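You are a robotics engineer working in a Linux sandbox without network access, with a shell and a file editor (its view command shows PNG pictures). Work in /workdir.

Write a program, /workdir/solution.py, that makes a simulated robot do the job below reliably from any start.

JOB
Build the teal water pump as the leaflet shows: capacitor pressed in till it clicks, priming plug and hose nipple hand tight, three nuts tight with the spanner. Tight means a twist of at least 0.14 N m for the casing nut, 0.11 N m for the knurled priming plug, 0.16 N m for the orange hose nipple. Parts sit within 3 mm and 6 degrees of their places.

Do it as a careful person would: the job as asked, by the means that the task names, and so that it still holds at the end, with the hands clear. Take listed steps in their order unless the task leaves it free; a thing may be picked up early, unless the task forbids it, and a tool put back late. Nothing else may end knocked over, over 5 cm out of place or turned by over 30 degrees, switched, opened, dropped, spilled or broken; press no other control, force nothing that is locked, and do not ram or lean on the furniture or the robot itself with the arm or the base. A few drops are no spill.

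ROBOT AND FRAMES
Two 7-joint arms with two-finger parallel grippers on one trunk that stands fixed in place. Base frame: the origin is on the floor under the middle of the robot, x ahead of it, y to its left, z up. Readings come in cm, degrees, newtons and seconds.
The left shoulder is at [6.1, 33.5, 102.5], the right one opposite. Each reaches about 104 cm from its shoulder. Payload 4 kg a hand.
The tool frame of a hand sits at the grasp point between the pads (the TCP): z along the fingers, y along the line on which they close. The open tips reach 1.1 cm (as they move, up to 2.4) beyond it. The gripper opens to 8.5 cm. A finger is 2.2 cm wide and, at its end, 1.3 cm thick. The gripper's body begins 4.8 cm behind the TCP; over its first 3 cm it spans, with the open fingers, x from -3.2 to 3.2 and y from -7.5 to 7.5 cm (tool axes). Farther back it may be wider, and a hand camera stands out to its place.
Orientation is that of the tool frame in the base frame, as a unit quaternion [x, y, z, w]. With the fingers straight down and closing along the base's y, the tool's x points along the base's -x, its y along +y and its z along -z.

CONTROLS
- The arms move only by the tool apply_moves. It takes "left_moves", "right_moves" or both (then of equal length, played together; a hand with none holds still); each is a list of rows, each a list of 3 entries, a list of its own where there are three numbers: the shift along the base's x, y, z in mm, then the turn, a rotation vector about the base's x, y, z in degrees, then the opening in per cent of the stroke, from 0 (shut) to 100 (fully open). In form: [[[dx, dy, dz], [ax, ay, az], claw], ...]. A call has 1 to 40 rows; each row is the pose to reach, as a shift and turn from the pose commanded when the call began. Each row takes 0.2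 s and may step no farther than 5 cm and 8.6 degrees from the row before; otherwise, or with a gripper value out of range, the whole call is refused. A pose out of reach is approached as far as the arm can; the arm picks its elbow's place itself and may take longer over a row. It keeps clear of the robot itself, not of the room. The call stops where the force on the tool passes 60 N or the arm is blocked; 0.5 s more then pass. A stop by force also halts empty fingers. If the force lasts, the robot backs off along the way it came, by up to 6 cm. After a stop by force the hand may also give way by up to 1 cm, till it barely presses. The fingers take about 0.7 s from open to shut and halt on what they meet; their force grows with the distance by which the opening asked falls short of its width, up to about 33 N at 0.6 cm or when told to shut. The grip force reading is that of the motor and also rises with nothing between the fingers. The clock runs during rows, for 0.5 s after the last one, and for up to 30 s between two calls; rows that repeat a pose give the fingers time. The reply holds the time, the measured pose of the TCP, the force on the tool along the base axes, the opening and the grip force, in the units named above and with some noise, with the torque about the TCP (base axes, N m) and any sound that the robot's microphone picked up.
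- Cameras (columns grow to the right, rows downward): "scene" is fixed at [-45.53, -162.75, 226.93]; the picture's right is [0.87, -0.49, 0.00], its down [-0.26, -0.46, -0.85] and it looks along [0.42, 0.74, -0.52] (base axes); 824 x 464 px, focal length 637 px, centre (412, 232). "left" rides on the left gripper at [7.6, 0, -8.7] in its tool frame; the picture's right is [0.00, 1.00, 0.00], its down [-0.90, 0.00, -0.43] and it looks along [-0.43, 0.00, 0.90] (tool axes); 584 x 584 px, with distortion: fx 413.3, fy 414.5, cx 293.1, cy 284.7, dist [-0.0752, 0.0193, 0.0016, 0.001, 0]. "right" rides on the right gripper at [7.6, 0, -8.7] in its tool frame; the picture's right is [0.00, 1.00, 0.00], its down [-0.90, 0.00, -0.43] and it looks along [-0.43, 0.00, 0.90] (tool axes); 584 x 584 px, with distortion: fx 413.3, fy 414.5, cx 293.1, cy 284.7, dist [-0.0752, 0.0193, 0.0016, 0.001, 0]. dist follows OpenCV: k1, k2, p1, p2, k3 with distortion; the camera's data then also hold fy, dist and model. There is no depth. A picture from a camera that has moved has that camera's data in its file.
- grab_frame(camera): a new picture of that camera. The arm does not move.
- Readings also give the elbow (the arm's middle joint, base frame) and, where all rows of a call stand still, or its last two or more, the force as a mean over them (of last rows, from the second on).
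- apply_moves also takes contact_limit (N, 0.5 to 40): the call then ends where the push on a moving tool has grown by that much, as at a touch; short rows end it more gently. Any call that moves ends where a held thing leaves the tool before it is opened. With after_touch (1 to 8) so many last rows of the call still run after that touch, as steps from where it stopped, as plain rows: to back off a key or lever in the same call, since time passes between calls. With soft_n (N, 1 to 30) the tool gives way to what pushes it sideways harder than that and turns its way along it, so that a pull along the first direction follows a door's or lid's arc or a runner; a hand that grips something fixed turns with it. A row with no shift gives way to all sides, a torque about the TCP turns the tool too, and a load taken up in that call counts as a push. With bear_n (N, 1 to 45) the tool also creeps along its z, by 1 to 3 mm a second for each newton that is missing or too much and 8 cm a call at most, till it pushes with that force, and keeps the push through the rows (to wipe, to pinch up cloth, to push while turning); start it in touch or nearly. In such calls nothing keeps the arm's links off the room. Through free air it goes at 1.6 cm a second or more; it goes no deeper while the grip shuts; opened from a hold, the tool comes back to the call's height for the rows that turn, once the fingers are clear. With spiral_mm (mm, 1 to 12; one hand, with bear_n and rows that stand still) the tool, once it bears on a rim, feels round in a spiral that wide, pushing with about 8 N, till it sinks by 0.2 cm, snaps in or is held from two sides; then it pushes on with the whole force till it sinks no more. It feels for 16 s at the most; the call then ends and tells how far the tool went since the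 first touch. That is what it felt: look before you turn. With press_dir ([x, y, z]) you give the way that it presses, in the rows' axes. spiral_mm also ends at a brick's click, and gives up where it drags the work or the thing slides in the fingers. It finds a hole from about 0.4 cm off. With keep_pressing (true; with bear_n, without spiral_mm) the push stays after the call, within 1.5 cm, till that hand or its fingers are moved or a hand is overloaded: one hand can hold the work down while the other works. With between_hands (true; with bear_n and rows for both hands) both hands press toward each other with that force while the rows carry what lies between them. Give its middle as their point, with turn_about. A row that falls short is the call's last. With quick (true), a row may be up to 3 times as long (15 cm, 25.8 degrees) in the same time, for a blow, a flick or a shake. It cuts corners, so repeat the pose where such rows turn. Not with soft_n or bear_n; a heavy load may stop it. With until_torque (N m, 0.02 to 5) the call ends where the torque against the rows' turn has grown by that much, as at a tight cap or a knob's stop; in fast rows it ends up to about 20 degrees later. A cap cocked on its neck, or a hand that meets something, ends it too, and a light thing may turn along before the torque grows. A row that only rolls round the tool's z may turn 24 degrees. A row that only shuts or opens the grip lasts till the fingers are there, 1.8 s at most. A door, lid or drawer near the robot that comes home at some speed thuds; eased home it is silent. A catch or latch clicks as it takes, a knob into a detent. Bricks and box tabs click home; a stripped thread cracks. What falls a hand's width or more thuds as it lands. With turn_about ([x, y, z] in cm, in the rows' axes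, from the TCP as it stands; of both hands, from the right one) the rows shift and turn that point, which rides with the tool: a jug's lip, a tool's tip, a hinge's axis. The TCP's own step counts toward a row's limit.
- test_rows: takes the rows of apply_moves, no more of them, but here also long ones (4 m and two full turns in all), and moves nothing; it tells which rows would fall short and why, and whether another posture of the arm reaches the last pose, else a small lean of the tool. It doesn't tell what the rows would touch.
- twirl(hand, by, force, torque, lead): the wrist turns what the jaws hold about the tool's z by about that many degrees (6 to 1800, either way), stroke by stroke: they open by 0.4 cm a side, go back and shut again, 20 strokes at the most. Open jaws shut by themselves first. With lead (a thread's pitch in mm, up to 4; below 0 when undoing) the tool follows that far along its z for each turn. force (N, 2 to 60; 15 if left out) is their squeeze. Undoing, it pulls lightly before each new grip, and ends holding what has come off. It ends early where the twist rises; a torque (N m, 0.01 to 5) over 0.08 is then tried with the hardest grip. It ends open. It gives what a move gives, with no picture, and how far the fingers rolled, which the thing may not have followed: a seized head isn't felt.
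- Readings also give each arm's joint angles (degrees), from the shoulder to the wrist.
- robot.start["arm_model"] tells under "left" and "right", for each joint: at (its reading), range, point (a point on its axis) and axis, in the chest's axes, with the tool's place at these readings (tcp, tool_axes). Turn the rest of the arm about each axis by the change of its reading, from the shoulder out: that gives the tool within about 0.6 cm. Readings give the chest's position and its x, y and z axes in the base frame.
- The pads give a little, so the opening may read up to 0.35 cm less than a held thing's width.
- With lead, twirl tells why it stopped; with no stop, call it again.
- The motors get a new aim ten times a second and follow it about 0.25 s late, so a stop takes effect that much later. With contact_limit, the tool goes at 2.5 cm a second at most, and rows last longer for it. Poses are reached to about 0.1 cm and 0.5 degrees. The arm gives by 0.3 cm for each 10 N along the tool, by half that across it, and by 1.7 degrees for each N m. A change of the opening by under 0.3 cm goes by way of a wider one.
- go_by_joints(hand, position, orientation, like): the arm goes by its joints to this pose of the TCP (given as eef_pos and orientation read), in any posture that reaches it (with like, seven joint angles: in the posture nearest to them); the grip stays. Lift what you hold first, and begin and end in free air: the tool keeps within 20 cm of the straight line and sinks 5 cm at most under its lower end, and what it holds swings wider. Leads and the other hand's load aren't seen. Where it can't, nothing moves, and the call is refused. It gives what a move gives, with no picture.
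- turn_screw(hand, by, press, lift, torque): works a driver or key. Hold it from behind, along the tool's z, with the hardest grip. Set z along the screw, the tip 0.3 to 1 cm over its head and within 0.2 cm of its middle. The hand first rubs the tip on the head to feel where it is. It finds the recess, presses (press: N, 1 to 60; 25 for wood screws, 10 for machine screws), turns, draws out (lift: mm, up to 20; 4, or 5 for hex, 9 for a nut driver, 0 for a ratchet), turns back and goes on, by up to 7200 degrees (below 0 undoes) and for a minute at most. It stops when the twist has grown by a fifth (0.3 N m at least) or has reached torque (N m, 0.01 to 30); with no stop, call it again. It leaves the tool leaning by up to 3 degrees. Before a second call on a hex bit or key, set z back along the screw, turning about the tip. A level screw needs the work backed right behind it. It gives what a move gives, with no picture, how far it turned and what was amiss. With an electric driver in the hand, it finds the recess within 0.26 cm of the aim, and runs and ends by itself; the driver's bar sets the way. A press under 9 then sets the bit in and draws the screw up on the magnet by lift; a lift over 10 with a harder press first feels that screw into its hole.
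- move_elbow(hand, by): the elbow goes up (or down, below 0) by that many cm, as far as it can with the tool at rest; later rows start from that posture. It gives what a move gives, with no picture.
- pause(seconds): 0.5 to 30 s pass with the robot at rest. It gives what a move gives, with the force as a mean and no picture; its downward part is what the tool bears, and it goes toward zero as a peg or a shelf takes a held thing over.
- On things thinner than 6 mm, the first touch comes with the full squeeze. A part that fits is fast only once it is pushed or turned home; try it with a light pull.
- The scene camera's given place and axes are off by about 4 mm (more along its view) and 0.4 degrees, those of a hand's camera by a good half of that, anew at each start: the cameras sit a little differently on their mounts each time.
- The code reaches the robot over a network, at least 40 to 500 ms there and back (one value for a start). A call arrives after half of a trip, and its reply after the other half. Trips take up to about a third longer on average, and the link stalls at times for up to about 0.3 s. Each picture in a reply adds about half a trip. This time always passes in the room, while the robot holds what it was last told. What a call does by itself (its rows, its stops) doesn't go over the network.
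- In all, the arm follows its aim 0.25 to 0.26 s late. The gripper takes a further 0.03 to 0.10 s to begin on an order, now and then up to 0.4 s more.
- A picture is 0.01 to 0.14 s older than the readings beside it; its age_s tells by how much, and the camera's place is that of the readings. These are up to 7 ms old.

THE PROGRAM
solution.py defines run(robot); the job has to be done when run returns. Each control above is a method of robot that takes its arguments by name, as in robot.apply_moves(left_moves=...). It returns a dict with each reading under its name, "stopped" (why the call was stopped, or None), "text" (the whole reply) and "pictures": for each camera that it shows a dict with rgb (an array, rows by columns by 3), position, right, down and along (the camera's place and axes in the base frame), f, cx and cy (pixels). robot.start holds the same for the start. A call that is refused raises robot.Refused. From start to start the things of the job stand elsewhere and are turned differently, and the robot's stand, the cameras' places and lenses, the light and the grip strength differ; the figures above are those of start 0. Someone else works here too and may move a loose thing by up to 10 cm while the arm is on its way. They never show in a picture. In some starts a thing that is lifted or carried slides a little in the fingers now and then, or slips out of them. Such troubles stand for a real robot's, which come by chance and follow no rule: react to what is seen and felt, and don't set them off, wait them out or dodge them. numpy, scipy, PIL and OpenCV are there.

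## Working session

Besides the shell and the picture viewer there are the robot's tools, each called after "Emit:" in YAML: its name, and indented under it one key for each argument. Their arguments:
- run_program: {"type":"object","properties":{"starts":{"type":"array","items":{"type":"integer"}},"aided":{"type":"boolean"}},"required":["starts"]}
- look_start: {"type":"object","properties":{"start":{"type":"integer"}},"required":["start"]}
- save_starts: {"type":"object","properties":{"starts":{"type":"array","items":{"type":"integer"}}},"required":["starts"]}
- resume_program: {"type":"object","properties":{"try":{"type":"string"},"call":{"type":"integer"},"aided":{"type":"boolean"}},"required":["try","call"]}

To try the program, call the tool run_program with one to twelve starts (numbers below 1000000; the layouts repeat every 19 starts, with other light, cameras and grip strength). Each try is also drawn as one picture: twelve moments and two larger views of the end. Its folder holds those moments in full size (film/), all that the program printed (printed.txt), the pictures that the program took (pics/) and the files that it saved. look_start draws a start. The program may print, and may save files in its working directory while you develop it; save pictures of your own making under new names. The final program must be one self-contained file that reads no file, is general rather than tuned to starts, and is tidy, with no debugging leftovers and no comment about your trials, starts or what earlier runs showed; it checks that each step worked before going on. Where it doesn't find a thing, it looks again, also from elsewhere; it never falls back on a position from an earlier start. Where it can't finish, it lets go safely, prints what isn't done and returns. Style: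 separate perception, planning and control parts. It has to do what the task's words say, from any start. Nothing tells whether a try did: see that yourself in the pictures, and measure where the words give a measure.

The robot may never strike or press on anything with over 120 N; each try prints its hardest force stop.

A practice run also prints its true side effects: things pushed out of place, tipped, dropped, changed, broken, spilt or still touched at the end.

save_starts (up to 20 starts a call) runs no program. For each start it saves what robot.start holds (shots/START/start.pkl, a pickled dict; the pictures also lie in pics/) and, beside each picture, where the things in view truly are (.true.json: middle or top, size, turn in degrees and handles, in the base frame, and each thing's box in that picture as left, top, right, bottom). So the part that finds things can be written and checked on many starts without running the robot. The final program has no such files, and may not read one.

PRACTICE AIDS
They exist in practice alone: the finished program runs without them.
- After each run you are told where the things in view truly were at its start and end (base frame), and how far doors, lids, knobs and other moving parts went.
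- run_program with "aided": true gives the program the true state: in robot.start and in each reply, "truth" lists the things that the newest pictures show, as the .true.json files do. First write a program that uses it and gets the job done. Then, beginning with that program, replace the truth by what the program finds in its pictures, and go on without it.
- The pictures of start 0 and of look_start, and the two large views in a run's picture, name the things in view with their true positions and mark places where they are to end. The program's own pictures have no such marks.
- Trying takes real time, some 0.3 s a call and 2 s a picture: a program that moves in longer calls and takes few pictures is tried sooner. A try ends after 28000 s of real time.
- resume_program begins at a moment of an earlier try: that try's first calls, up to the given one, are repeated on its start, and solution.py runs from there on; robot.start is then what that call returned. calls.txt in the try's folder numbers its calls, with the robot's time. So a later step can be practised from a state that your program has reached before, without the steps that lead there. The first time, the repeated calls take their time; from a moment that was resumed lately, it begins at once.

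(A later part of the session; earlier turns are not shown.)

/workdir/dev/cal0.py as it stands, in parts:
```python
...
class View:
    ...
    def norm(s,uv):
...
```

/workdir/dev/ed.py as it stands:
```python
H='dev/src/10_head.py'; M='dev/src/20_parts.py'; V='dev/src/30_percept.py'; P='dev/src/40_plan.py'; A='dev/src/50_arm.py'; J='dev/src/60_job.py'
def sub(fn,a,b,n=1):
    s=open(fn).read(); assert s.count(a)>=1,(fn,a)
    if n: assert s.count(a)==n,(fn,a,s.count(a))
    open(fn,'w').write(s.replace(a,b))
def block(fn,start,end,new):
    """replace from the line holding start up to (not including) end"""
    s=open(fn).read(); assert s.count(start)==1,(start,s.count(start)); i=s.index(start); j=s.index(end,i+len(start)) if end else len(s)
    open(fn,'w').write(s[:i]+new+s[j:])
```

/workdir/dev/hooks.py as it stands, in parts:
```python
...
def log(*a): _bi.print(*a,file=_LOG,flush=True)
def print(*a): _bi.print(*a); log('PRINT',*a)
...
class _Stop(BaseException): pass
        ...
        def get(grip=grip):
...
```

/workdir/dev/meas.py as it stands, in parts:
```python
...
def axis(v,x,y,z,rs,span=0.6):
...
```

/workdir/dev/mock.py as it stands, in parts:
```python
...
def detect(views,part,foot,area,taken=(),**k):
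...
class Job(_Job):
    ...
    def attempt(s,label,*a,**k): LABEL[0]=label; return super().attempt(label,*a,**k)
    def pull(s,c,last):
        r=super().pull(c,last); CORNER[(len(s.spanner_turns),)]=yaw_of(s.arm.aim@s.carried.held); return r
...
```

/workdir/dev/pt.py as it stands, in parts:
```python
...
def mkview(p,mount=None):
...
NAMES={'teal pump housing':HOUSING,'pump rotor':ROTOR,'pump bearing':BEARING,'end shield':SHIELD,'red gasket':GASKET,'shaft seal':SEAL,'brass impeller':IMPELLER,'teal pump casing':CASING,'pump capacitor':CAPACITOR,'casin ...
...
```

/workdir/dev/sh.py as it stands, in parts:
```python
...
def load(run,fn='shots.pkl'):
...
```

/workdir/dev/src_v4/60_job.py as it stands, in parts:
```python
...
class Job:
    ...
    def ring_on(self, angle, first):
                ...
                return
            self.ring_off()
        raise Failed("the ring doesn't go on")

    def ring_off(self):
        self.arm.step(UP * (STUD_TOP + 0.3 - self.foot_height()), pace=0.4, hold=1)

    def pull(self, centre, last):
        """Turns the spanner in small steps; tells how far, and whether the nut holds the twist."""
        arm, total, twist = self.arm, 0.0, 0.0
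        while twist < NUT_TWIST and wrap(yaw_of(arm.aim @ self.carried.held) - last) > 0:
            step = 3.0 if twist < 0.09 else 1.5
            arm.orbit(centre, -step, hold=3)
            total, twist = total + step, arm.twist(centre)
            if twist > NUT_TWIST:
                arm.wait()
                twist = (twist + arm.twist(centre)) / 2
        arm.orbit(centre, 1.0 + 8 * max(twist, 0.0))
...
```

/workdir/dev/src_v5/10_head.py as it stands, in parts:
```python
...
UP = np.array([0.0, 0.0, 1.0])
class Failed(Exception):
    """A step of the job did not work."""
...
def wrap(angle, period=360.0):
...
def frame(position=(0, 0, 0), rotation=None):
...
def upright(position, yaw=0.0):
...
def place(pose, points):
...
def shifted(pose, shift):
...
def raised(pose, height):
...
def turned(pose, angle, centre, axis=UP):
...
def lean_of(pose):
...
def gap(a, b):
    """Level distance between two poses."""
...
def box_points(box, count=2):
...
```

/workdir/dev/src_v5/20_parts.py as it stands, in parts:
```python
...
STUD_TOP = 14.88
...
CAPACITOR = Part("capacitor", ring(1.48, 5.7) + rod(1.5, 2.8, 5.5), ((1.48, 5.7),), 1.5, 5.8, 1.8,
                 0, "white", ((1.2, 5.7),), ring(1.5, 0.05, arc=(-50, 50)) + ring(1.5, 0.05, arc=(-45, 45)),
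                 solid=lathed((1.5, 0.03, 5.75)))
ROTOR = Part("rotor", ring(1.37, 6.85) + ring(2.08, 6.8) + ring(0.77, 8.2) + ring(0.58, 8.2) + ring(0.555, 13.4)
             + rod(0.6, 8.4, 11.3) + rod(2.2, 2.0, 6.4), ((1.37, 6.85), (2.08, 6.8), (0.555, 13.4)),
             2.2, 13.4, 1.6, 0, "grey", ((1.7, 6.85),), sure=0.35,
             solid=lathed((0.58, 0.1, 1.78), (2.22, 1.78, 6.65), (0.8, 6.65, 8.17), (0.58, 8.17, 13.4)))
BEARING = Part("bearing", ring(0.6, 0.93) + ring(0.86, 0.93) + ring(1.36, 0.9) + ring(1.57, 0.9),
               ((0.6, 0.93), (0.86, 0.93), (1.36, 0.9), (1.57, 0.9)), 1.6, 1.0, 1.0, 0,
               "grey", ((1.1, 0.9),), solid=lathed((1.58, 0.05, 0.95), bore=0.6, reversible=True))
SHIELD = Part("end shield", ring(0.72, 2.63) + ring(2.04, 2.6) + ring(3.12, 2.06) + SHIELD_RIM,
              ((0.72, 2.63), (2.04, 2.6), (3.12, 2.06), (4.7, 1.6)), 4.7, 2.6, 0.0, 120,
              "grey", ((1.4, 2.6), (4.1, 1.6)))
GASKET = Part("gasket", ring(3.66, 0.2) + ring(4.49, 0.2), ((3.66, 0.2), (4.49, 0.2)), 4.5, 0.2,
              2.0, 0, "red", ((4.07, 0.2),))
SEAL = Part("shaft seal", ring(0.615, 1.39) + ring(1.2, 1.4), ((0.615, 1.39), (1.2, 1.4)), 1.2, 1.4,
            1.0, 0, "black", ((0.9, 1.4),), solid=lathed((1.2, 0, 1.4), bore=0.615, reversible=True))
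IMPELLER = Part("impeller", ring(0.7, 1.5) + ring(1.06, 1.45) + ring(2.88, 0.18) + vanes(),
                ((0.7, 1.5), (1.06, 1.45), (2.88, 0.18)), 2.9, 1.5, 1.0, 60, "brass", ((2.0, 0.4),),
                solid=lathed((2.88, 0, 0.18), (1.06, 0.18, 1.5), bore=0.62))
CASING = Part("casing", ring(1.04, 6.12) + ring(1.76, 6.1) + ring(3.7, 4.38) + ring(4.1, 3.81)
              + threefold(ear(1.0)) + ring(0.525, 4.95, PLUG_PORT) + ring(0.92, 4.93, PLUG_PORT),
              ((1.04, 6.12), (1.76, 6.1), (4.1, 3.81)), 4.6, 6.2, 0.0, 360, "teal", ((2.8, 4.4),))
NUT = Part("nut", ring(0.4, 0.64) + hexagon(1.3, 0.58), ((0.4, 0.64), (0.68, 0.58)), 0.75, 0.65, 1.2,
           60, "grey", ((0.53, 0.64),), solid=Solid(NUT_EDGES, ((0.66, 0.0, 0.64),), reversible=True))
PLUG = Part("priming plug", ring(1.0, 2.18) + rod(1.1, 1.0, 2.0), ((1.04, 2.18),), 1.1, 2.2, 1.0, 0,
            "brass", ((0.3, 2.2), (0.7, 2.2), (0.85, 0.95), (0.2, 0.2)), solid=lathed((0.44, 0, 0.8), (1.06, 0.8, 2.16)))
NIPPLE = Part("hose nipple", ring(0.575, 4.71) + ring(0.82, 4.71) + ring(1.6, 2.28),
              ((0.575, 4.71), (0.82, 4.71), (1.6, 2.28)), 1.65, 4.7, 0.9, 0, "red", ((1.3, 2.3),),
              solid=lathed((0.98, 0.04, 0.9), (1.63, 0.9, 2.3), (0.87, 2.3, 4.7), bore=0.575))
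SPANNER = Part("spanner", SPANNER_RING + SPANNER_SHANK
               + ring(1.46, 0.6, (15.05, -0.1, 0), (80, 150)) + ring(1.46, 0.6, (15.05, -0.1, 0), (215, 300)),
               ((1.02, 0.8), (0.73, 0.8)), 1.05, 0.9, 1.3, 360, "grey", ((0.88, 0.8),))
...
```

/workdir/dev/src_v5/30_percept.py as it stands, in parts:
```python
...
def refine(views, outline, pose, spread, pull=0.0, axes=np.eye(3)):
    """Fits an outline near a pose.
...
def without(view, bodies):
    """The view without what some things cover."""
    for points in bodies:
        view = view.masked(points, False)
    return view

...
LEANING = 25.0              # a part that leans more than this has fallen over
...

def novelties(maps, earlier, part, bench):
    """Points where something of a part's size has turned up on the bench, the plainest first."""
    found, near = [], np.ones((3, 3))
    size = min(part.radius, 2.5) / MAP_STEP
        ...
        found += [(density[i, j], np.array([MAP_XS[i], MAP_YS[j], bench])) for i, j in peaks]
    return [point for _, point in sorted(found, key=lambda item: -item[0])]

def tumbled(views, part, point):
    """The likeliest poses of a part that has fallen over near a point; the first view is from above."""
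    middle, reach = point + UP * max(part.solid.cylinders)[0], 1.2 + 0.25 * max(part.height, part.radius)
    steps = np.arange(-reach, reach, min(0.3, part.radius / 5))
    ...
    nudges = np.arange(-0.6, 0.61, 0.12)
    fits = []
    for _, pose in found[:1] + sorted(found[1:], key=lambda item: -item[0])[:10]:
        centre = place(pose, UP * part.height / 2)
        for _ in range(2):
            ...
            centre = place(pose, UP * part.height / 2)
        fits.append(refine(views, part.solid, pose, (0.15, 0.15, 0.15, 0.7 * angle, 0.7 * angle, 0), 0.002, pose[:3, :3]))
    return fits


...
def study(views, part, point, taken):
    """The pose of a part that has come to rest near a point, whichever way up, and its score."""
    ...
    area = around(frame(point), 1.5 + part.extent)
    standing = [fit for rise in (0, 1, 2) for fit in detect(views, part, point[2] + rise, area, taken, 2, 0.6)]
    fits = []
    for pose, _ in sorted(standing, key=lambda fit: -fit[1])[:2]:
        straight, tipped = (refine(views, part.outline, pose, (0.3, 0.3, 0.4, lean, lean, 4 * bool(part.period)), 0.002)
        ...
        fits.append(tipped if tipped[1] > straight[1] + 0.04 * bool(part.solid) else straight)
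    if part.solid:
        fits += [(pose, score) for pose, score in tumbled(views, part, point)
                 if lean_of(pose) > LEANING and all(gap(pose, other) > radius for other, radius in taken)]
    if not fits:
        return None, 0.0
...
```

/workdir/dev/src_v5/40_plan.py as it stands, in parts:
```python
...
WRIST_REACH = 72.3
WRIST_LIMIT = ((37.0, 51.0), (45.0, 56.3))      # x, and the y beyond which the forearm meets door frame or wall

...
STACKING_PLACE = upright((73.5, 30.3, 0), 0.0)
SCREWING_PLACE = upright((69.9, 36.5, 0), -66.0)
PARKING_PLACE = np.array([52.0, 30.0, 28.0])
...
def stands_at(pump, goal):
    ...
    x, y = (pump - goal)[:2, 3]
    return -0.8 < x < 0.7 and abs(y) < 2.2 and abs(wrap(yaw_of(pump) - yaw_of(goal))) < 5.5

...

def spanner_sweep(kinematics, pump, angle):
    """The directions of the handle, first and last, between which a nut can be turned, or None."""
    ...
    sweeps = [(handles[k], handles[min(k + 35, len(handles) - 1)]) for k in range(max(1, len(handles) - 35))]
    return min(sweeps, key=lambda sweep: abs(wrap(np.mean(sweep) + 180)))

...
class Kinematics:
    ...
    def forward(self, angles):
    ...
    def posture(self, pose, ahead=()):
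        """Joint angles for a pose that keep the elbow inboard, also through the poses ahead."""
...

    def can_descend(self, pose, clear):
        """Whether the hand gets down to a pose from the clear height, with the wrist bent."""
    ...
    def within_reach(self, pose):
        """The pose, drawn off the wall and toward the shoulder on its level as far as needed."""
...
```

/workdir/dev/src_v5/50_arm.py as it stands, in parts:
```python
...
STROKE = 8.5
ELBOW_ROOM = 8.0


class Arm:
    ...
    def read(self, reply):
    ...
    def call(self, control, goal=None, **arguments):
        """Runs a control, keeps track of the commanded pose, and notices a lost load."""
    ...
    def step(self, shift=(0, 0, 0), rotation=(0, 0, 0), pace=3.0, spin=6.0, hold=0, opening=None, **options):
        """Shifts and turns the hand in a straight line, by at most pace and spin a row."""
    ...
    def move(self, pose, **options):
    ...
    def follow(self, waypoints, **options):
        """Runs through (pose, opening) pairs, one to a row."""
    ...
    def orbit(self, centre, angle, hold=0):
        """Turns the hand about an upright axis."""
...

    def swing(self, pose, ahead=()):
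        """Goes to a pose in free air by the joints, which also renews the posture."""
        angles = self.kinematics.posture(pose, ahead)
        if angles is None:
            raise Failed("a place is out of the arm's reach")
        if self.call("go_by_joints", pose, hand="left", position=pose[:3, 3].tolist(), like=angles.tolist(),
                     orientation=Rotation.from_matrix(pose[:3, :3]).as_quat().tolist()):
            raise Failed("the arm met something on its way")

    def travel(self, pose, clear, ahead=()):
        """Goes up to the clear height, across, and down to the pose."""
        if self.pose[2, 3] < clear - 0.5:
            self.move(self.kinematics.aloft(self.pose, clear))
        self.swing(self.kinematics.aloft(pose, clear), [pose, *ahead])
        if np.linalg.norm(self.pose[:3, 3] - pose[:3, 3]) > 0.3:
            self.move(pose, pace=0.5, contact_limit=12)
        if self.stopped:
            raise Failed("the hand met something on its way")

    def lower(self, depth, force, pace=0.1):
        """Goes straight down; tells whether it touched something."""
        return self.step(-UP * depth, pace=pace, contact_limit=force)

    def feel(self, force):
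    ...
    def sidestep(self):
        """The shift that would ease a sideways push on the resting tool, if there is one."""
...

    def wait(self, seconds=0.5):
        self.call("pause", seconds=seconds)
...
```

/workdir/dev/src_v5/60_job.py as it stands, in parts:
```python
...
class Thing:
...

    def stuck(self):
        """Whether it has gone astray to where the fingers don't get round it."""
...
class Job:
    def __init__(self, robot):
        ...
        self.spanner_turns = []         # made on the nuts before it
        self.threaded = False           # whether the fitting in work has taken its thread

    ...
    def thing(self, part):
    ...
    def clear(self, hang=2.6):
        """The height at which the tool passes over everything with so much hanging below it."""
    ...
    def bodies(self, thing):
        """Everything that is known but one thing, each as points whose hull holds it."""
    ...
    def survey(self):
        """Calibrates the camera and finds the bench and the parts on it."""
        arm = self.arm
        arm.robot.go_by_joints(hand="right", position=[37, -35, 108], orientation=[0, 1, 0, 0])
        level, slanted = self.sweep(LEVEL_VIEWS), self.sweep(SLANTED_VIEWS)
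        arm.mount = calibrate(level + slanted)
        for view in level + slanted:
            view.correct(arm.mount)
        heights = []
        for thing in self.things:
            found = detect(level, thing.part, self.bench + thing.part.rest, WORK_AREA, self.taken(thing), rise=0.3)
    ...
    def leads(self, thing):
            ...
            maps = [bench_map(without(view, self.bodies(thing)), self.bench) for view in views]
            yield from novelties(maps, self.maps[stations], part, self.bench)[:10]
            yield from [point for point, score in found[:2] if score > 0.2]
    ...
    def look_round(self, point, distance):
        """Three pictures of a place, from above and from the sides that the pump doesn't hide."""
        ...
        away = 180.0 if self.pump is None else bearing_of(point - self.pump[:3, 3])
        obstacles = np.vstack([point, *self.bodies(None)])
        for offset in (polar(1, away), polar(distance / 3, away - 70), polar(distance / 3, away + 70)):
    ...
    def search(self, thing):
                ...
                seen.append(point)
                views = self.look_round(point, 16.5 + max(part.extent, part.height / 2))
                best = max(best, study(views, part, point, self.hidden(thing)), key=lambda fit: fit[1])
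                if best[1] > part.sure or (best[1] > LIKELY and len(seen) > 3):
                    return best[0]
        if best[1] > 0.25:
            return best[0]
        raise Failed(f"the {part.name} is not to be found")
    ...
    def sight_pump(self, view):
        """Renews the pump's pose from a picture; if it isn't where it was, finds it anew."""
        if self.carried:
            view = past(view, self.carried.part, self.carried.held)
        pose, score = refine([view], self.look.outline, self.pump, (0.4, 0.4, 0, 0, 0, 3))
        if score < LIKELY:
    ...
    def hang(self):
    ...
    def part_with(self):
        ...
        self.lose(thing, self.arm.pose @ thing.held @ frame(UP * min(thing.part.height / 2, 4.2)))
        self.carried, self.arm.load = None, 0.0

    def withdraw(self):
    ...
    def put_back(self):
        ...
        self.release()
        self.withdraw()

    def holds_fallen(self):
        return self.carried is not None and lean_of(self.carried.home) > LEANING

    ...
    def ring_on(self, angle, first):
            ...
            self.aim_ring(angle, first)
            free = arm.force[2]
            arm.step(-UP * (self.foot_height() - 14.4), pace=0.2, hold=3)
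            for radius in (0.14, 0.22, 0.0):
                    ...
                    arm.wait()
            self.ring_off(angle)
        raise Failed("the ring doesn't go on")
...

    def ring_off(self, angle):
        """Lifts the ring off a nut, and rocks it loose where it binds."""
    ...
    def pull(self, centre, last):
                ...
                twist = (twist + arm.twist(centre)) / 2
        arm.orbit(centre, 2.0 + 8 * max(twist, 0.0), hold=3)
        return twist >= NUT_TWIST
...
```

View /tmp/a.png

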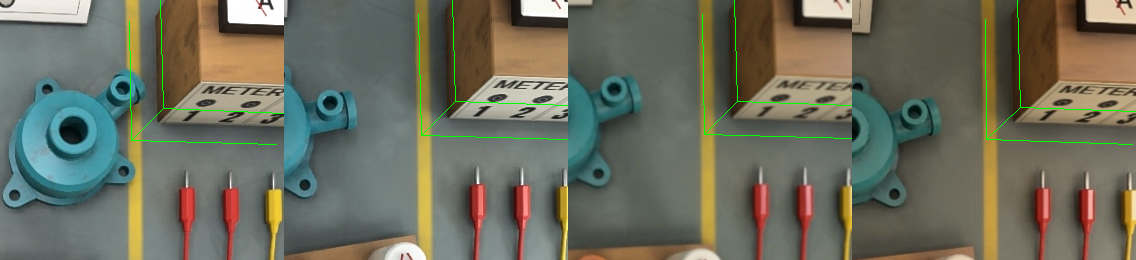

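```bash
cd /workdir; python3 - <<'E'
exec(open('dev/ed.py').read())
# F5 swing via halfway poses
block(A,'    def swing(self, pose, ahead=()):','    def travel(','''    def swing(self, pose, ahead=()):
        """Goes to a pose in free air by the joints, which also renews the posture."""
        angles = self.kinematics.posture(pose, ahead)
        if angles is None:
            raise Failed("a place is out of the arm's reach")
        self.swing_by(pose, angles, 3)

    def swing_by(self, pose, angles, splits):
        """Where the tool would sag on its way, or no way is found, it goes in halves."""
        halfway, middle, sag = self.kinematics.halfway(self.angles, angles)
        if sag < SAG or not splits:
            try:
                if self.call("go_by_joints", pose, hand="left", position=pose[:3, 3].tolist(), like=angles.tolist(),
                             orientation=Rotation.from_matrix(pose[:3, :3]).as_quat().tolist()):
                    raise Failed("the arm met something on its way")
                return
            except self.robot.Refused:
                if not splits:
                    raise
        self.swing_by(halfway, middle, splits - 1)
        self.swing_by(pose, angles, splits - 1)

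''')
sub(A,'ELBOW_ROOM = 8.0\n','ELBOW_ROOM = 8.0\nSAG = 1.5\n')
sub(P,'''    def can_descend(self, pose, clear):''','''    def halfway(self, start, end):
        """A pose and its joint angles midway between two postures, and how far the tool would sag there."""
        middle = (start + end) / 2
        first, tool, last = (self.forward(angles)[0] for angles in (start, middle, end))
        pose = self.within_reach(frame((first + last)[:3, 3] / 2, tool[:3, :3]))
        return pose, middle, min(first[2, 3], last[2, 3]) - tool[2, 3]

    def can_descend(self, pose, clear):''')
# panel
sub(P,'''WRIST_LIMIT = ''','''TEST_PANEL = box_points(((81.0, 95.0), (-13.0, 0.8), (0.0, 12.0)), 8)        # fixed on the bench
WRIST_LIMIT = ''')
sub(P,'''        for points in bodies:
            hull''','''        for points in (*bodies, TEST_PANEL + UP * bench):
            hull''')
sub(J,'obstacles = np.vstack([point, *self.bodies(None)])','obstacles = np.vstack([point, TEST_PANEL + UP * self.bench, *self.bodies(None)])')
# F6
sub(J,'''                views = self.look_round(point, 16.5 + max(part.extent, part.height / 2))
''','''                try:
                    views = self.look_round(point, 16.5 + max(part.extent, part.height / 2))
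                except Failed:
                    self.withdraw()
                    continue
''')
sub(J,'yield from novelties(maps, self.maps[stations], part, self.bench)[:10]','yield from novelties(maps, self.maps[stations], part, self.bench, thing.trail())[:10]')
sub(J,'''    def stuck(self):''','''    def trail(self):
        """Points over which it may have fallen."""
        ends = [pose[:2, 3] for pose in (self.home, self.near) if pose is not None]
        return np.linspace(ends[0], ends[-1], 12) if ends else np.zeros((0, 2))

    def stuck(self):''')
block(V,'def novelties(','    found, near','''def novelties(maps, earlier, part, bench, trail):
    """Points where something of a part's size has turned up on the bench, the plainest near its trail first."""
    def likelihood(item):
        return item[0] / (1 + (np.linalg.norm(trail - item[1][:2], axis=1).min(initial=40.0) / 10) ** 2)

''')
sub(V,'return [point for _, point in sorted(found, key=lambda item: -item[0])]','return [point for _, point in sorted(found, key=likelihood, reverse=True)]')
# F4
sub(V,'''    standing = [fit for rise in (0, 1, 2) for fit in detect(views, part, point[2] + rise, area, taken, 2, 0.6)]
''','''    standing = [fit for rise in (0, 1, 2) for fit in detect(views, part, point[2] + rise, area, taken, 2, 0.6)
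                if fit[0][2, 3] > point[2] - 0.3]
''')
# F1 F2
sub(J,'''        arm = self.arm
        rise = self.clear(self.hang()) - arm.pose[2, 3]
        if rise > 0.5:
            arm.move(arm.kinematics.within_reach(raised(arm.aim, min(rise, 4.0))), pace=1.5)
''','''        arm = self.arm
        if self.ringed is not None:
            self.ring_off()
        rise = self.clear(self.hang()) - arm.pose[2, 3]
        if rise > 0.5 and arm.move(arm.kinematics.within_reach(raised(arm.aim, min(rise, 4.0))), pace=0.5,
                                   contact_limit=14 if self.carried else 8):
            raise Failed("the hand is caught on something")
''')
sub(J,'''        self.threaded = False           # whether''','''        self.ringed = None              # the axis of the nut that the spanner is on
        self.threaded = False           # whether''')
sub(J,"self.carried, self.arm.load = None, 0.0\n","self.carried, self.ringed, self.arm.load = None, None, 0.0\n")
sub(J,'''            free = arm.force[2]
            arm.step(-UP * (self.foot''','''            free, self.ringed = arm.force[2], self.stud(angle)
            arm.step(-UP * (self.foot''')
sub(J,'self.ring_off(angle)','self.ring_off()',2)
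block(J,'    def ring_off(self, angle):','    def pull(','''    def ring_off(self):
        """Lifts the ring off its nut with a light pull, and rocks it loose where it binds."""
        arm, centre = self.arm, self.ringed
        for count, force in enumerate((2.5, 2.5, 3.0, 3.5, 4.0, 5.0, 6.0, 7.0)):
            arm.relax(centre)
            rise = STUD_TOP + 0.3 - self.foot_height()
            if not arm.follow(rocking(arm.aim, centre, rise, 1.5 * bool(count)), contact_limit=force):
                self.ringed = None
                return
            arm.step(-UP * 0.1, hold=3)
        raise Failed("the ring sticks on the nut")

''')
sub(J,'arm.orbit(centre, 2.0 + 8 * max(twist, 0.0), hold=3)','arm.orbit(centre, 0.8 + 8 * max(twist, 0.0), hold=3)')
sub(A,'''    def wait(self''','''    def relax(self, centre):
        """Takes the sideways push and the twist about an upright axis off the resting tool."""
        for _ in range(4):
            twist, aside = self.twist(centre), self.sidestep()
            if abs(twist) < 0.07 and not aside.any():
                return
            self.follow([(shifted(turned(self.aim, 7 * twist, centre), aside), self.opening)] * 4)

    def wait(self''')
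sub(P,'''def spanner_sweep(''','''def rocking(start, centre, rise, angle):
    """Waypoints that rise while they rock about an upright axis."""
    shares = np.linspace(0, 1, 25 if angle else 11)[1:]
    return [(raised(turned(start, angle * np.sin(8 * np.pi * share), centre), rise * share), 0.0) for share in shares]


def spanner_sweep(''')
# F3
sub(P,'''    return min(sweeps, key=lambda sweep: abs(wrap(np.mean(sweep) + 180)))''','''    first, last = min(sweeps, key=lambda sweep: abs(wrap(np.mean(sweep) + 180)))
    return max(first, last + 67), last''')
sub(P,'SCREWING_PLACE = upright((69.9,','SCREWING_PLACE = upright((69.7,')
sub(P,'return -0.8 < x < 0.7 and','return -0.8 < x < 0.65 and')
sub(J,'''        if self.carried:
            self.put_back()
        self.arm.travel(frame(PARKING''','''        self.withdraw()
        if self.carried:
            self.put_back()
        self.arm.travel(frame(PARKING''')
E
sed -n 1,200p dev/mock.py
```

```text
# kinematic mock: checks code paths, reach and elbow on all layouts.  python3 dev/mock.py 0 1 2
import sys,json,pickle,glob,types
exec(open('/workdir/dev/pt.py').read())
def stack_locals(name):
    f=sys._getframe()
    while f:
        if f.f_code.co_name==name: return f.f_locals
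        f=f.f_back
class Mock:
    class Refused(Exception): pass
    def __init__(s,k):
        s.start=pickle.load(open(f'/workdir/shots/{k}/start.pkl','rb')); st=s.start
        s.kin=Kinematics(st['arm_model']['left'],np.array(st['chest position']))
        s.q=np.array(st['left_joint angles']); s.pose=frame(st['left_eef_pos'],Rotation.from_quat(st['left_orientation']).as_matrix()); s.w=8.5; s.n=0; s.rows=0; s.elbow=0; s.stretch=(0,''); s.tw=0; s.wrist=(0,'')
        seen={}
        for fn in glob.glob(f'/workdir/shots/{k}/pics/*.true.json'):
            for t in json.load(open(fn))['things']: seen[(t['name'],tuple(t['centre']))]=t
        s.world=true_poses(types.SimpleNamespace(truth=list(seen.values())))
        have=[q for q,p in s.world]
        for q,p in ((SPANNER,upright((52,15.7,75.3),-85)),(CAPACITOR,upright((69,4,75.8))),(NIPPLE,upright((70,11,74.9))),(PLUG,upright((70,17,75))),(CASING,upright((82,14,74))),(ROTOR,upright((80,56,75.6)))):
            if q not in have: s.world.append((q,p))
        s.world+=[(NUT,upright((62,y,75.2))) for y in (10,14.5,19)[:3-have.count(NUT)]]
    def reply(s,stopped=None,text=''):
        s.n+=1
        return {'left_eef_pos':s.pose[:3,3].copy(),'left_orientation':Rotation.from_matrix(s.pose[:3,:3]).as_quat(),'left_width':s.w,'left_joint angles':s.q,'left_force':[0,0,-3 if stack_locals('start_thread') and not stack_locals('set_on') else 0],'left_wrist_torque':[0,0,s.tw],'stopped':stopped,'text':text+' snap'}
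    def goto(s,p):
        for _ in range(4): s.q=s.q+s.kin.correction(s.q,p,1)[0]
        s.pose=p; pts=s.kin.forward(s.q)[1]; s.elbow=max(s.elbow,pts[3,1]); s.wrist=max(s.wrist,(round(pts[5,1],1),LABEL[0]) if s.n>26 else (0,'')); s.stretch=max(s.stretch,(round(float(np.linalg.norm(place(p,[0,0,-WRIST_BACK])-s.kin.shoulder)),1),LABEL[0]))
        if pts[5,1]>54.5 and "-v" in sys.argv: print(LABEL[0],[f.function for f in __import__("inspect").stack()[3:8]],fmt(p),np.round(pts[5],1))
        if (s.q<s.kin.range[:,0]).any() or (s.q>s.kin.range[:,1]).any(): print('JOINT LIMIT',LABEL[0],np.round(s.q))
    def go_by_joints(s,hand,position,orientation,like=None):
        if hand=='left': s.q=np.array(like); s.goto(frame(position,Rotation.from_quat(orientation).as_matrix()))
        return s.reply()
    def pause(s,seconds): return s.reply()
    def grab_frame(s,camera): return {'pictures':{'left':None}}
    def twirl(s,**k): return s.reply('the twist rose to the torque','rose to the torque')
    def apply_moves(s,left_moves,**k):
        assert 1<=len(left_moves)<=40,len(left_moves); base=s.pose; prev=base; g=3 if k.get('quick') else 1; s.rows+=len(left_moves)
        so=stack_locals('set_on'); job=JOB[0]
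        for d,r,c in left_moves:
            p=frame(base[:3,3]+np.array(d)/10,Rotation.from_rotvec(r,degrees=True).as_matrix()@base[:3,:3])
            assert np.linalg.norm((p-prev)[:3,3])<=5*g and np.linalg.norm(turn_between(prev,p))<=8.6*g,(LABEL,np.linalg.norm(turn_between(prev,p)))
            if so and 'depth' in so and 'contact_limit' in k and (p@job.carried.held)[2,3]-74<so['depth']: return s.reply("force changed; row's line")
            prev=p; s.goto(p); w=c*0.085; f=stack_locals('take')
            floor=job.arm.load or (1.3 if stack_locals('run_down') else 3.68 if stack_locals('tow') and not stack_locals('put_back') else f['width'] if f else 0)
            s.w=max(w,floor)
        if k.get('until_torque') and job.strokes>=35: s.goto(base); return s.reply('torque')
        pl=stack_locals('pull'); s.tw=0
        if pl and (job.spanner_turn>20 or len(job.spanner_turns)>2): s.tw=0.3
        return s.reply()
class View:
    def __init__(s,p,tool,w,m): s.tool=tool
    def correct(s,m): pass
def calibrate(v): return np.eye(4)
def detect(views,part,foot,area,taken=(),**k):
    job=JOB[0]
    if part.name in('pump','housing') and job.pump is not None: return [(job.pump,0.8)]
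    return [(p,0.8) for q,p in job.arm.robot.world if q is part and area[0]<p[0,3]<area[1] and area[2]<p[1,3]<area[3] and all(gap(p,o)>r for o,r in taken)]
def refine(v,o,p,*a): return p,0.8
def in_hand(v,part,h): return h,0.8
def past(v,*a): return v
def colour_share(*a): return 1.0
def without(v,*a): return v
def bench_map(v,b): return None
def best_yaw(v,o,p,*a): return p
def with_flat_found(v,p): return p
def shaft_flat(v,p): return 9.0
def sight_ring(v,sp,stud):
    job=JOB[0]; key=(len(job.spanner_turns),)
    if key not in CORNER: CORNER[key]=np.random.uniform(0,60)
    return sp,stud,CORNER[key]
_cg=choose_grasp
def choose_grasp(k,g,p,*a):
    r=_cg(k,g,p,*a)
    if r[1]!=g.tilt: print('lean',LABEL[0],r,end='; ')
    return r
JOB=[None]; LABEL=['']; CORNER={}
_Job=Job
class Job(_Job):
    def __init__(s,r): super().__init__(r); JOB[0]=s
    def attempt(s,label,*a,**k): LABEL[0]=label; return super().attempt(label,*a,**k)
    def pull(s,c,last):
        r=super().pull(c,last); CORNER[(len(s.spanner_turns),)]=yaw_of(s.arm.aim@s.carried.held); return r
for k in [a for a in sys.argv[1:] if a!="-v"]:
    m=Mock(k); CORNER.clear(); t=time.time(); print('start',k,len(m.world),end=': '); run(m); print('   calls',m.n,'rows',m.rows,'elbow',round(m.elbow,1),'wrist',m.wrist,'stretch',m.stretch,JOB[0].spanner_turns,'cpu',round(time.time()-t),flush=True)
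```

```bash
cd /workdir; python3 - <<'E'
exec(open('dev/ed.py').read())
sub(V,'''    standing = [fit for rise in (0, 1, 2) for fit in detect(views, part, point[2] + rise, area, taken, 2, 0.6)
                if fit[0][2, 3] > point[2] - 0.3]
''','''    standing = [fit for rise in (0, 1, 2) for fit in detect(views, part, point[2] + rise, area, taken, 2, 0.6)]
''')
sub(V,'''    if part.solid:
        fits += [(pose, score) for pose, score in tumbled(views, part, point)''','''    if part.solid:
        fits = [(pose, score) for pose, score in fits if pose[2, 3] > point[2] - 0.3]
        fits += [(pose, score) for pose, score in tumbled(views, part, point)''')
E
cat > dev/studies.py <<'E'
# offline re-run of logged study calls whose part was really near the point
exec(open('/workdir/dev/pt.py').read())
import re
PN={p.name:p for p in (CAPACITOR,ROTOR,PLUG,NIPPLE,NUT,IMPELLER,BEARING,SEAL,SHIELD,GASKET,SPANNER,CASING)}
def studies(runs,names=None):
    for run in runs:
        S=load(run); pics=[]; done=set()
        for l in open(f'/workdir/runs/{run}/log.txt'):
            m=re.match(r'#\d+ picture (\d+)',l)
            if m: pics.append(int(m[1]))
            m=re.search(r'study (.*?) at \[(.*?)\] -> .*?(s[\d.]+)?$',l.strip())
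            if not m or (names and m[1] not in names): continue
            part=PN[m[1]]; pt=np.array(m[2].split(),float)
            tr=[t for i in pics[-3:] for t in S[i]['truth'] or [] if NAMES.get(t['name']) is part]
            if not tr: continue
            t=min(tr,key=lambda t:np.linalg.norm(np.array(t['centre'])[:2]-pt[:2]))
            if np.linalg.norm(np.array(t['centre'])[:2]-pt[:2])>1.2+0.25*max(part.height,part.radius)+(part is ROTOR): continue
            key=(part.name,tuple(np.round(t['centre'])),tuple(np.round(pt/2)))
            if key in done: continue
            done.add(key); yield run,pics[-3],part,pt,t,[mkview(S[i]) for i in pics[-3:]],m[3]
if __name__=='__main__':
    for run,i,part,pt,t,vs,old in studies(sys.argv[2:],sys.argv[1].split(',') if sys.argv[1]!='all' else None):
        t0=time.time(); p,s=study(vs,part,pt,[])
        if p is None: print(run,i,part.name,'NONE'); continue
        mid=place(p,UP*part.height/2); print(run[4:],i,part.name,t['centre'],'t',t.get('tilt'),'-> err',np.round(mid-t['centre'],1),'lean %.0f s%.2f'%(lean_of(p),s),'was',old,'%.0fs'%(time.time()-t0),flush=True)
E
(python3 dev/studies.py "priming plug" 030_start19 030_start2 030_start5 030_start9 030_start10 > /tmp/s1.txt 2>&1 &) ; python3 dev/studies.py rotor 030_start2 030_start5 030_start9 030_start10; cat /tmp/s1.txt
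```

```text
start2 17 rotor [77.7, 39.4, 76.1] t 103 -> err [-0.   0.1 -0.1] lean 101 s0.24 was s0.21 21s
start2 20 rotor [77.7, 39.4, 76.1] t 103 -> err [ 0.  -0.  -0.1] lean 102 s0.30 was s0.26 19s
start2 37 rotor [61.2, 23.7, 76.1] t 92 -> err [ 0.  -0.1 -0.1] lean 91 s0.34 was s0.35 20s
start2 68 rotor [61.3, 23.5, 76.1] t 92 -> err [-0.  -0.1 -0.1] lean 91 s0.35 was s0.35 19s
start2 82 rotor [61.5, 23.4, 76.1] t 92 -> err [-0.  -0.1 -0. ] lean 92 s0.35 was s0.35 19s
start2 103 rotor [61.4, 23.3, 76.1] t 92 -> err [-0.  -0.1 -0. ] lean 92 s0.36 was s0.36 19s
start5 36 rotor [67.9, 36.6, 76.2] t 90 -> err [-0.  -0.1 -0.1] lean 89 s0.36 was s0.36 16s
start5 50 rotor [67.9, 36.6, 76.2] t 90 -> err [-0.  -0.1 -0.1] lean 90 s0.36 was s0.36 18s
start5 57 rotor [62.9, 21.5, 76.2] t 90 -> err [-0.4  0.3 -0.2] lean 94 s0.26 was s0.21 17s
start9 17 rotor [80.5, 40.1, 76.2] t 90 -> err [ 0.  0. -0.] lean 90 s0.37 was s0.38 22s
start9 24 rotor [54.4, 22.7, 76.1] t 90 -> err [-0.  -0.  -0.1] lean 90 s0.37 was s0.37 21s
start9 38 rotor [54.4, 22.7, 76.1] t 90 -> err [ 0.  -0.1 -0. ] lean 89 s0.37 was s0.38 21s
start10 22 rotor [82.5, 49.1, 82.4] t 16 -> err [-0.1  0.   0.1] lean 13 s0.39 was s0.40 18s
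start19 113 priming plug [68.5, 23.7, 75.1] t 180 -> err [-0.1  0.   0.2] lean 179 s0.58 was s0.63 3s
start2 145 priming plug [67.8, 17.1, 76.1] t 0 -> err [-0.  -0.1  0. ] lean 0 s0.66 was s0.70 4s
start9 93 priming plug [67.3, 19.6, 76.1] t 0 -> err [-0.  0.  0.] lean 0 s0.66 was s0.71 4s
start10 85 priming plug [67.5, 19.0, 76.1] t 0 -> err [-0.1  0.1  0.1] lean 0 s0.63 was s0.67 4s
```

```bash
cd /workdir; python3 - <<'E'
exec(open('dev/ed.py').read())
sub(V,'''    fits = []
    for _, pose in found[:1] + sorted(found[1:], key=lambda item: -item[0])[:10]:
        centre''','''    likely = [pose for _, pose in found[:1] + sorted(found[1:], key=lambda item: -item[0])[:10]]
    flat = [pose for _, pose in sorted(found, key=lambda item: -item[0]) if abs(pose[2, 2]) < 0.1][:3]
    fits = [refine(views, part.solid, pose, (0.3, 0.3, 0, 0, 0, angle)) for pose in flat]
    for pose in likely:
        centre''')
sub(V,'''        fits.append(refine(views, part.solid, pose, (0.15, 0.15, 0.15, 0.7 * angle, 0.7 * angle, 0), 0.002, pose[:3, :3]))
    return fits
''','''        fits.append(polish(pose))
    return fits + [polish(pose) for pose, _ in sorted(fits, key=lambda fit: -fit[1])[:3]]
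''')
sub(V,'''    middle, reach = point + UP * max(''','''    def polish(pose):
        return refine(views, part.solid, pose, (0.15, 0.15, 0.15, 0.7 * angle, 0.7 * angle, 0), 0.002, pose[:3, :3])

    middle, reach = point + UP * max(''')
sub(V,'''                 if lean_of(pose) > LEANING and all(gap(pose, other) > radius for other, radius in taken)]''','''                 if lean_of(pose) > LEANING
                 and all(gap(pose @ frame(UP * part.height / 2), other) > radius for other, radius in taken)]''')
E
(python3 dev/studies.py "capacitor,hose nipple,nut,impeller,bearing,shaft seal" 030_start2 030_start5 030_start9 030_start10 > /tmp/s1.txt 2>&1 &) ; python3 dev/studies.py rotor 030_start5 030_start2 | head -6; sleep 20; cat /tmp/s1.txt; cat runs/030_start{2,5,9,10}/printed.txt | cut -c1-90 | uniq -c
```

```text
start5 36 rotor [67.9, 36.6, 76.2] t 90 -> err [-0.  -0.1 -0.1] lean 89 s0.36 was s0.36 24s
start5 50 rotor [67.9, 36.6, 76.2] t 90 -> err [-0.  -0.1 -0.1] lean 90 s0.36 was s0.36 27s
start5 57 rotor [62.9, 21.5, 76.2] t 90 -> err [-0.3  0.3 -0.2] lean 94 s0.30 was s0.21 22s
start2 17 rotor [77.7, 39.4, 76.1] t 103 -> err [-0.1  0.2 -0. ] lean 101 s0.27 was s0.21 19s
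start2 20 rotor [77.7, 39.4, 76.1] t 103 -> err [ 0.  -0.  -0.1] lean 102 s0.30 was s0.26 18s
start2 37 rotor [61.2, 23.7, 76.1] t 92 -> err [ 0.1 -0.1 -0.1] lean 91 s0.35 was s0.35 18s
start2 133 capacitor [67.8, 3.4, 78.7] t 0 -> err [-0. -0.  0.] lean 0 s0.69 was s0.69 5s
start9 105 capacitor [68.9, 5.8, 78.7] t 0 -> err [-0.1  0.  -0.1] lean 0 s0.77 was s0.67 5s
start9 118 impeller [54.8, 29.3, 75.7] t 0 -> err [-0.  -0.   0.1] lean 0 s0.60 was s0.60 8s
start9 131 hose nipple [68.0, 13.3, 77.2] t 0 -> err [-0. -0.  0.] lean 0 s0.71 was s0.71 8s
start10 10 capacitor [68.1, 5.1, 78.7] t 0 -> err [-0.   0.   0.1] lean 0 s0.75 was s0.75 7s
start10 35 hose nipple [67.8, 12.5, 77.2] t 0 -> err [-0.1  0.1  0.1] lean 0 s0.71 was s0.71 9s
start10 72 impeller [55.2, 29.6, 75.7] t 0 -> err [-0.1  0.   0.1] lean 0 s0.59 was s0.59 8s
      9 again: it found no way there; nothing moved
      1 again: the fingers did not close on it
      1 first: it was not where it had been
      1 first: a place is out of the arm's reach
      1 rss 304 real 3164 calls 870 t 2095.7 cpu 579
      1 again: the fingers did not close on it
      1 again: a move was cut short
      1 again: it was not where it had been
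      1 again: the fingers met something
      8 again: the rotor is not to be found
      1 rss 324 real 4688 calls 1059 t 3215.6 cpu 1133
      5 again: it found no way there; nothing moved
      4 again: the elbow would swing out too far
      1 again: the fingers did not close on it
      1 again: it was not where it had been
      1 again: the fingers did not close on it
      1 again: it was not where it had been
      2 again: the fingers did not close on it
      1 rss 441 real 3056 calls 873 t 2173.2 cpu 373
      1 first: the fingers met something
      1 again: the fingers met something
      1 again: the fingers did not close on it
      1 again: it was not where it had been
      1 again: the elbow would swing out too far
      1 again: the fingers met something
      1 rss 421 real 2035 calls 720 t 1432.8 cpu 201Traceback (most recent call last):
  File "/workdir/dev/studies.py", line 25, in <module>
    mid=place(p,UP*part.height/2); print(run[4:],i,part.name,t['centre'],'t',t.get('tilt'),'-> err',np.round(mid-t['centre'],1),'lean %.0f s%.2f'%(lean_of(p),s),'was',old,'%.0fs'%(time.time()-t0),flush=True)
                                   ~~~~~^^^^^^^^^^^^^^^^^^^^^^^^^^^^^^^^^^^^^^^^^^^^^^^^^^^^^^^^^^^^^^^^^^^^^^^^^^^^^^^^^^^^^^^^^^^^^^^^^^^^^^^^^^^^^^^^^^^^^^^^^^^^^^^^^^^^^^^^^^^^^^^^^^^^^^^^^^^^^^^^^^^^^^^
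BrokenPipeError: [Errno 32] Broken pipe
Exception ignored on flushing sys.stdout:
BrokenPipeError: [Errno 32] Broken pipe
```

```bash
cd /workdir; W=170 dev/sl.sh 030_start9 "PRINT.*elbow would" 7 2; W=170 dev/sl.sh 030_start10 "PRINT.*elbow would" 7 2;  W=170 dev/sl.sh 030_start2 "PRINT.*out of the arm" 5 2; grep -hE "^CASE|^GOT|PRINT" runs/030_start{2,5,9,10}/log.txt | cut -c1-70 | uniq -c | grep -B1 -A1 -E "did not close|not where|met some"
```

```text
#327 [3] [0.0,0.0,30.0] r0.0 c0 -> [55.82,21.58,80.41] y139.3 l27.8 F[0.2,-0.2,-5.8] T[0.0,0.01,0.0] w4.34 
#328 [7] [-0.0,-0.1,197.3] r0.2 c0 -> [55.83,21.55,100.12] y139.3 l27.8 F[0.2,0.2,-6.4] T[0.01,-0.01,0.0] w4.34 
REFUSED go_by_joints it found no way there; nothing moved
PRINT again: it found no way there; nothing moved
#329 go_by -> [55.85,21.61,93.02] y139.3 l27.8 F[-0.2,0.1,-6.2] T[0.03,-0.02,0.01] w4.34 
#330 [26] [0.0,0.0,-126.2] r0.0 c0 {'cl': 12} -> [55.92,21.56,80.52] y139.2 l27.9 F[0.7,0.2,-6.3] T[0.02,0.0,0.0] w4.34 
#331 [5] [0.0,0.0,-18.0] r0.0 c0 -> [55.87,21.62,78.65] y139.4 l27.9 M[-0.01,-0.13,-6.92] T[0.07,0.0,0.01] w4.34 
PRINT again: the elbow would swing out too far
#332 [3] [0.0,0.0,40.0] r0.0 c0 -> [55.83,21.67,82.65] y139.2 l27.8 F[0.6,-0.3,-6.6] T[-0.02,-0.01,0.02] w4.34 
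#333 [4] [-0.4,0.9,104.2] r0.2 c0 -> [55.75,21.75,93.08] y139.4 l27.8 F[0.1,-0.5,-6.2] T[0.03,0.0,-0.02] w4.34 

#376 go_by -> [51.02,29.52,93.2] y0.2 l25.7 F[-0.7,0.9,0.6] T[-0.03,-0.01,-0.04] w8.53 
#377 [22] [0.0,0.0,-108.4] r0.0 c100 {'cl': 12} -> [50.93,29.49,82.29] y0.2 l25.7 F[-0.9,-0.2,-0.4] T[0.02,-0.04,-0.02] w8.53 
#379 picture 70 T impeller [55.2,29.6,75.7] y-97.0 t0
#380 [4] [0.1,-0.7,108.4] r0.2 c100 -> [50.85,29.59,93.18] y0.1 l25.7 F[-0.7,0.2,-0.1] T[-0.01,-0.04,0.02] w8.53 
#381 go_by -> [49.75,35.62,93.13] y0.2 l25.7 F[0.4,-0.1,0.6] T[0.01,0.04,-0.01] w8.53 
#382 [22] [0.0,0.0,-108.4] r0.0 c100 {'cl': 12} -> [49.61,35.61,82.4] y0.2 l25.7 F[-0.4,-0.5,-0.7] T[-0.01,0.02,0.03] w8.53 
#384 picture 71 T gasket [57.9,50.0,76.1] y-103.0 t0
PRINT again: the elbow would swing out too far
#385 [3] [0.0,0.0,40.0] r0.0 c100 -> [49.71,35.58,86.34] y0.3 l25.7 F[-0.7,0.7,-0.1] T[-0.01,-0.03,-0.01] w8.53 
#386 [2] [0.0,0.0,0.0] r0.0 c100 -> [49.71,35.57,86.35] y0.2 l25.7 M[0.04,0.08,0.29] T[-0.02,-0.01,0.02] w8.53 

#734 go_by -> [49.05,14.0,94.91] y0.2 l25.3 F[-0.2,0.3,-0.1] T[0.03,0.02,-0.04] w8.5 
    fetch choose_grasp (np.float64(0.0), 0.0)
#737 [2] [0.0,0.0,0.0] r0.0 c68 -> [49.04,14.01,94.91] y-0.2 l25.2 M[-0.02,0.2,-0.29] T[-0.02,0.0,0.0] w5.79 
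PRINT first: a place is out of the arm's reach
CASEFAIL end shield Failed('first')
CASE capacitor rise call 737 real 2837
      1 CASE gasket transit call 622 real 2579
      1 PRINT again: the fingers did not close on it
      1 GOT gasket (61.77,51.25,78.04) y25.8 l13.9 mid [61.8  51.24 78.13] cal
      1 CASE end shield rise call 700 real 2753
      1 PRINT first: it was not where it had been
      1 PRINT first: a place is out of the arm's reach
--
      1 CASE gasket rise call 26 real 259
      1 PRINT again: the fingers did not close on it
      1 PRINT again: a move was cut short
      1 PRINT again: it was not where it had been
      1 GOT gasket (57.70,49.33,78.92) y125.0 l0.7 mid [57.7  49.33 79.02] cal
      1 CASE rotor transit call 146 real 595
      1 PRINT again: the fingers met something
      8 PRINT again: the rotor is not to be found
--
      1 CASE gasket rise call 353 real 1646
      1 PRINT again: the fingers did not close on it
      1 PRINT again: it was not where it had been
      1 PRINT again: the fingers did not close on it
      1 PRINT again: it was not where it had been
      2 PRINT again: the fingers did not close on it
      1 GOT gasket (54.63,49.11,78.51) y130.2 l8.9 mid [54.62 49.1  78.6 ] cal
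--
      1 CASE hose nipple rise call 155 real 664
      1 PRINT first: the fingers met something
      1 PRINT again: the fingers met something
      1 GOT hose nipple (67.78,12.69,77.95) y-25.0 l1.0 mid [67.82 12.68 80.3 
      1 CASE gasket rise call 240 real 867
      1 PRINT again: the fingers did not close on it
      1 PRINT again: it was not where it had been
      1 GOT gasket (57.87,50.05,79.07) y115.0 l0.7 mid [57.87 50.05 79.17] cal
--
      1 CASE nut transit call 642 real 1838
      1 PRINT again: the fingers met something
      1 GOT nut (69.75,23.27,77.16) y1.9 l0.3 mid [69.75 23.27 77.49] call 707
```

```bash
cd /workdir; awk '/^CASE end shield/{f=1} f' runs/030_start2/log.txt | grep -E "study|spot|picture.* T|choose" | head -8 | cut -c1-170; cat /tmp/t1.py | head -20
```

```text
    fetch choose_grasp (np.float64(0.0), 0.0)
    spot detect end shield (70.48,45.56,73.98) y-57.8 l0.0 s0.06
    search study end shield at [69.7 44.9 74. ] -> (73.40,50.44,73.99) y-4.9 l0.0 axis b0 mid [73.4  50.44 75.29] s0.79
    fetch choose_grasp (np.float64(0.0), 0.0)
    fetch choose_grasp (np.float64(0.0), 25)
#742 picture 131 T plug [75.5,-7.2,74.6] y-90.0 t90
    spot detect capacitor (67.72,3.32,75.78) y0.0 l0.0 s0.85
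#749 picture 132 T capacitor [67.8,3.4,81.7] y-90.0 t0
exec(open('/workdir/dev/pt.py').read())
st=pickle.load(open('shots/2/start.pkl','rb')); kin=Kinematics(st['arm_model']['left'],np.array(st['chest position']))
maps={k:[(i.astype(np.float32),c) for i,c in v] for k,v in pickle.load(open('runs/029_start3/maps.pkl','rb')).items()}
pump=STACKING_PLACE@frame(UP*74)
bodies=[place(pump,(FINS+STUDS).points)]
g=Ground(maps[LEVEL_VIEWS],maps[LEVEL_VIEWS],bodies,74.0)
cv2.imwrite('/tmp/a.png',np.clip((g.tops-74)*80,0,255).astype(np.uint8)[::-1,::-1])
rng=np.random.default_rng(0)
for part in (CAPACITOR,NIPPLE,PLUG,ROTOR,NUT):
  for _ in range(5):
    xy=rng.uniform([52,4],[85,56]); yaw=rng.uniform(0,360); r=max(part.solid.cylinders)[0]
    z=g.tops[tuple(g.cells(np.r_[xy,0]))]
    if z>77: continue
    pose=frame(np.r_[xy,z+r],turn(UP,yaw)@turn([1,0,0],90)); pose=shifted(pose,-pose[:3,2]*part.height/2)
    clear=74+15+1.5+3+part.height/2
    t=time.time(); s=f"{part.name} {np.round(xy)} z{z-74:.1f} ax{bearing_of(pose[:3,2]):.0f}: "
    try:
        l=choose_lift(kin,part,pose,g,(),clear); s+=f"lift yaw {yaw_of(l.grasp):.0f} tilt {180-lean_of(l.grasp):.0f} set {l.tilt:.0f} cost {l.cost:.0f} ov {g.overlap(l.points(l.grasp)):.0f} t{time.time()-t:.0f}"
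        sp=choose_spot(kin,part,pose,l,g,clear); s+=f" spot {fmt(sp)}"
    except Failed as e: s+=str(e)
```

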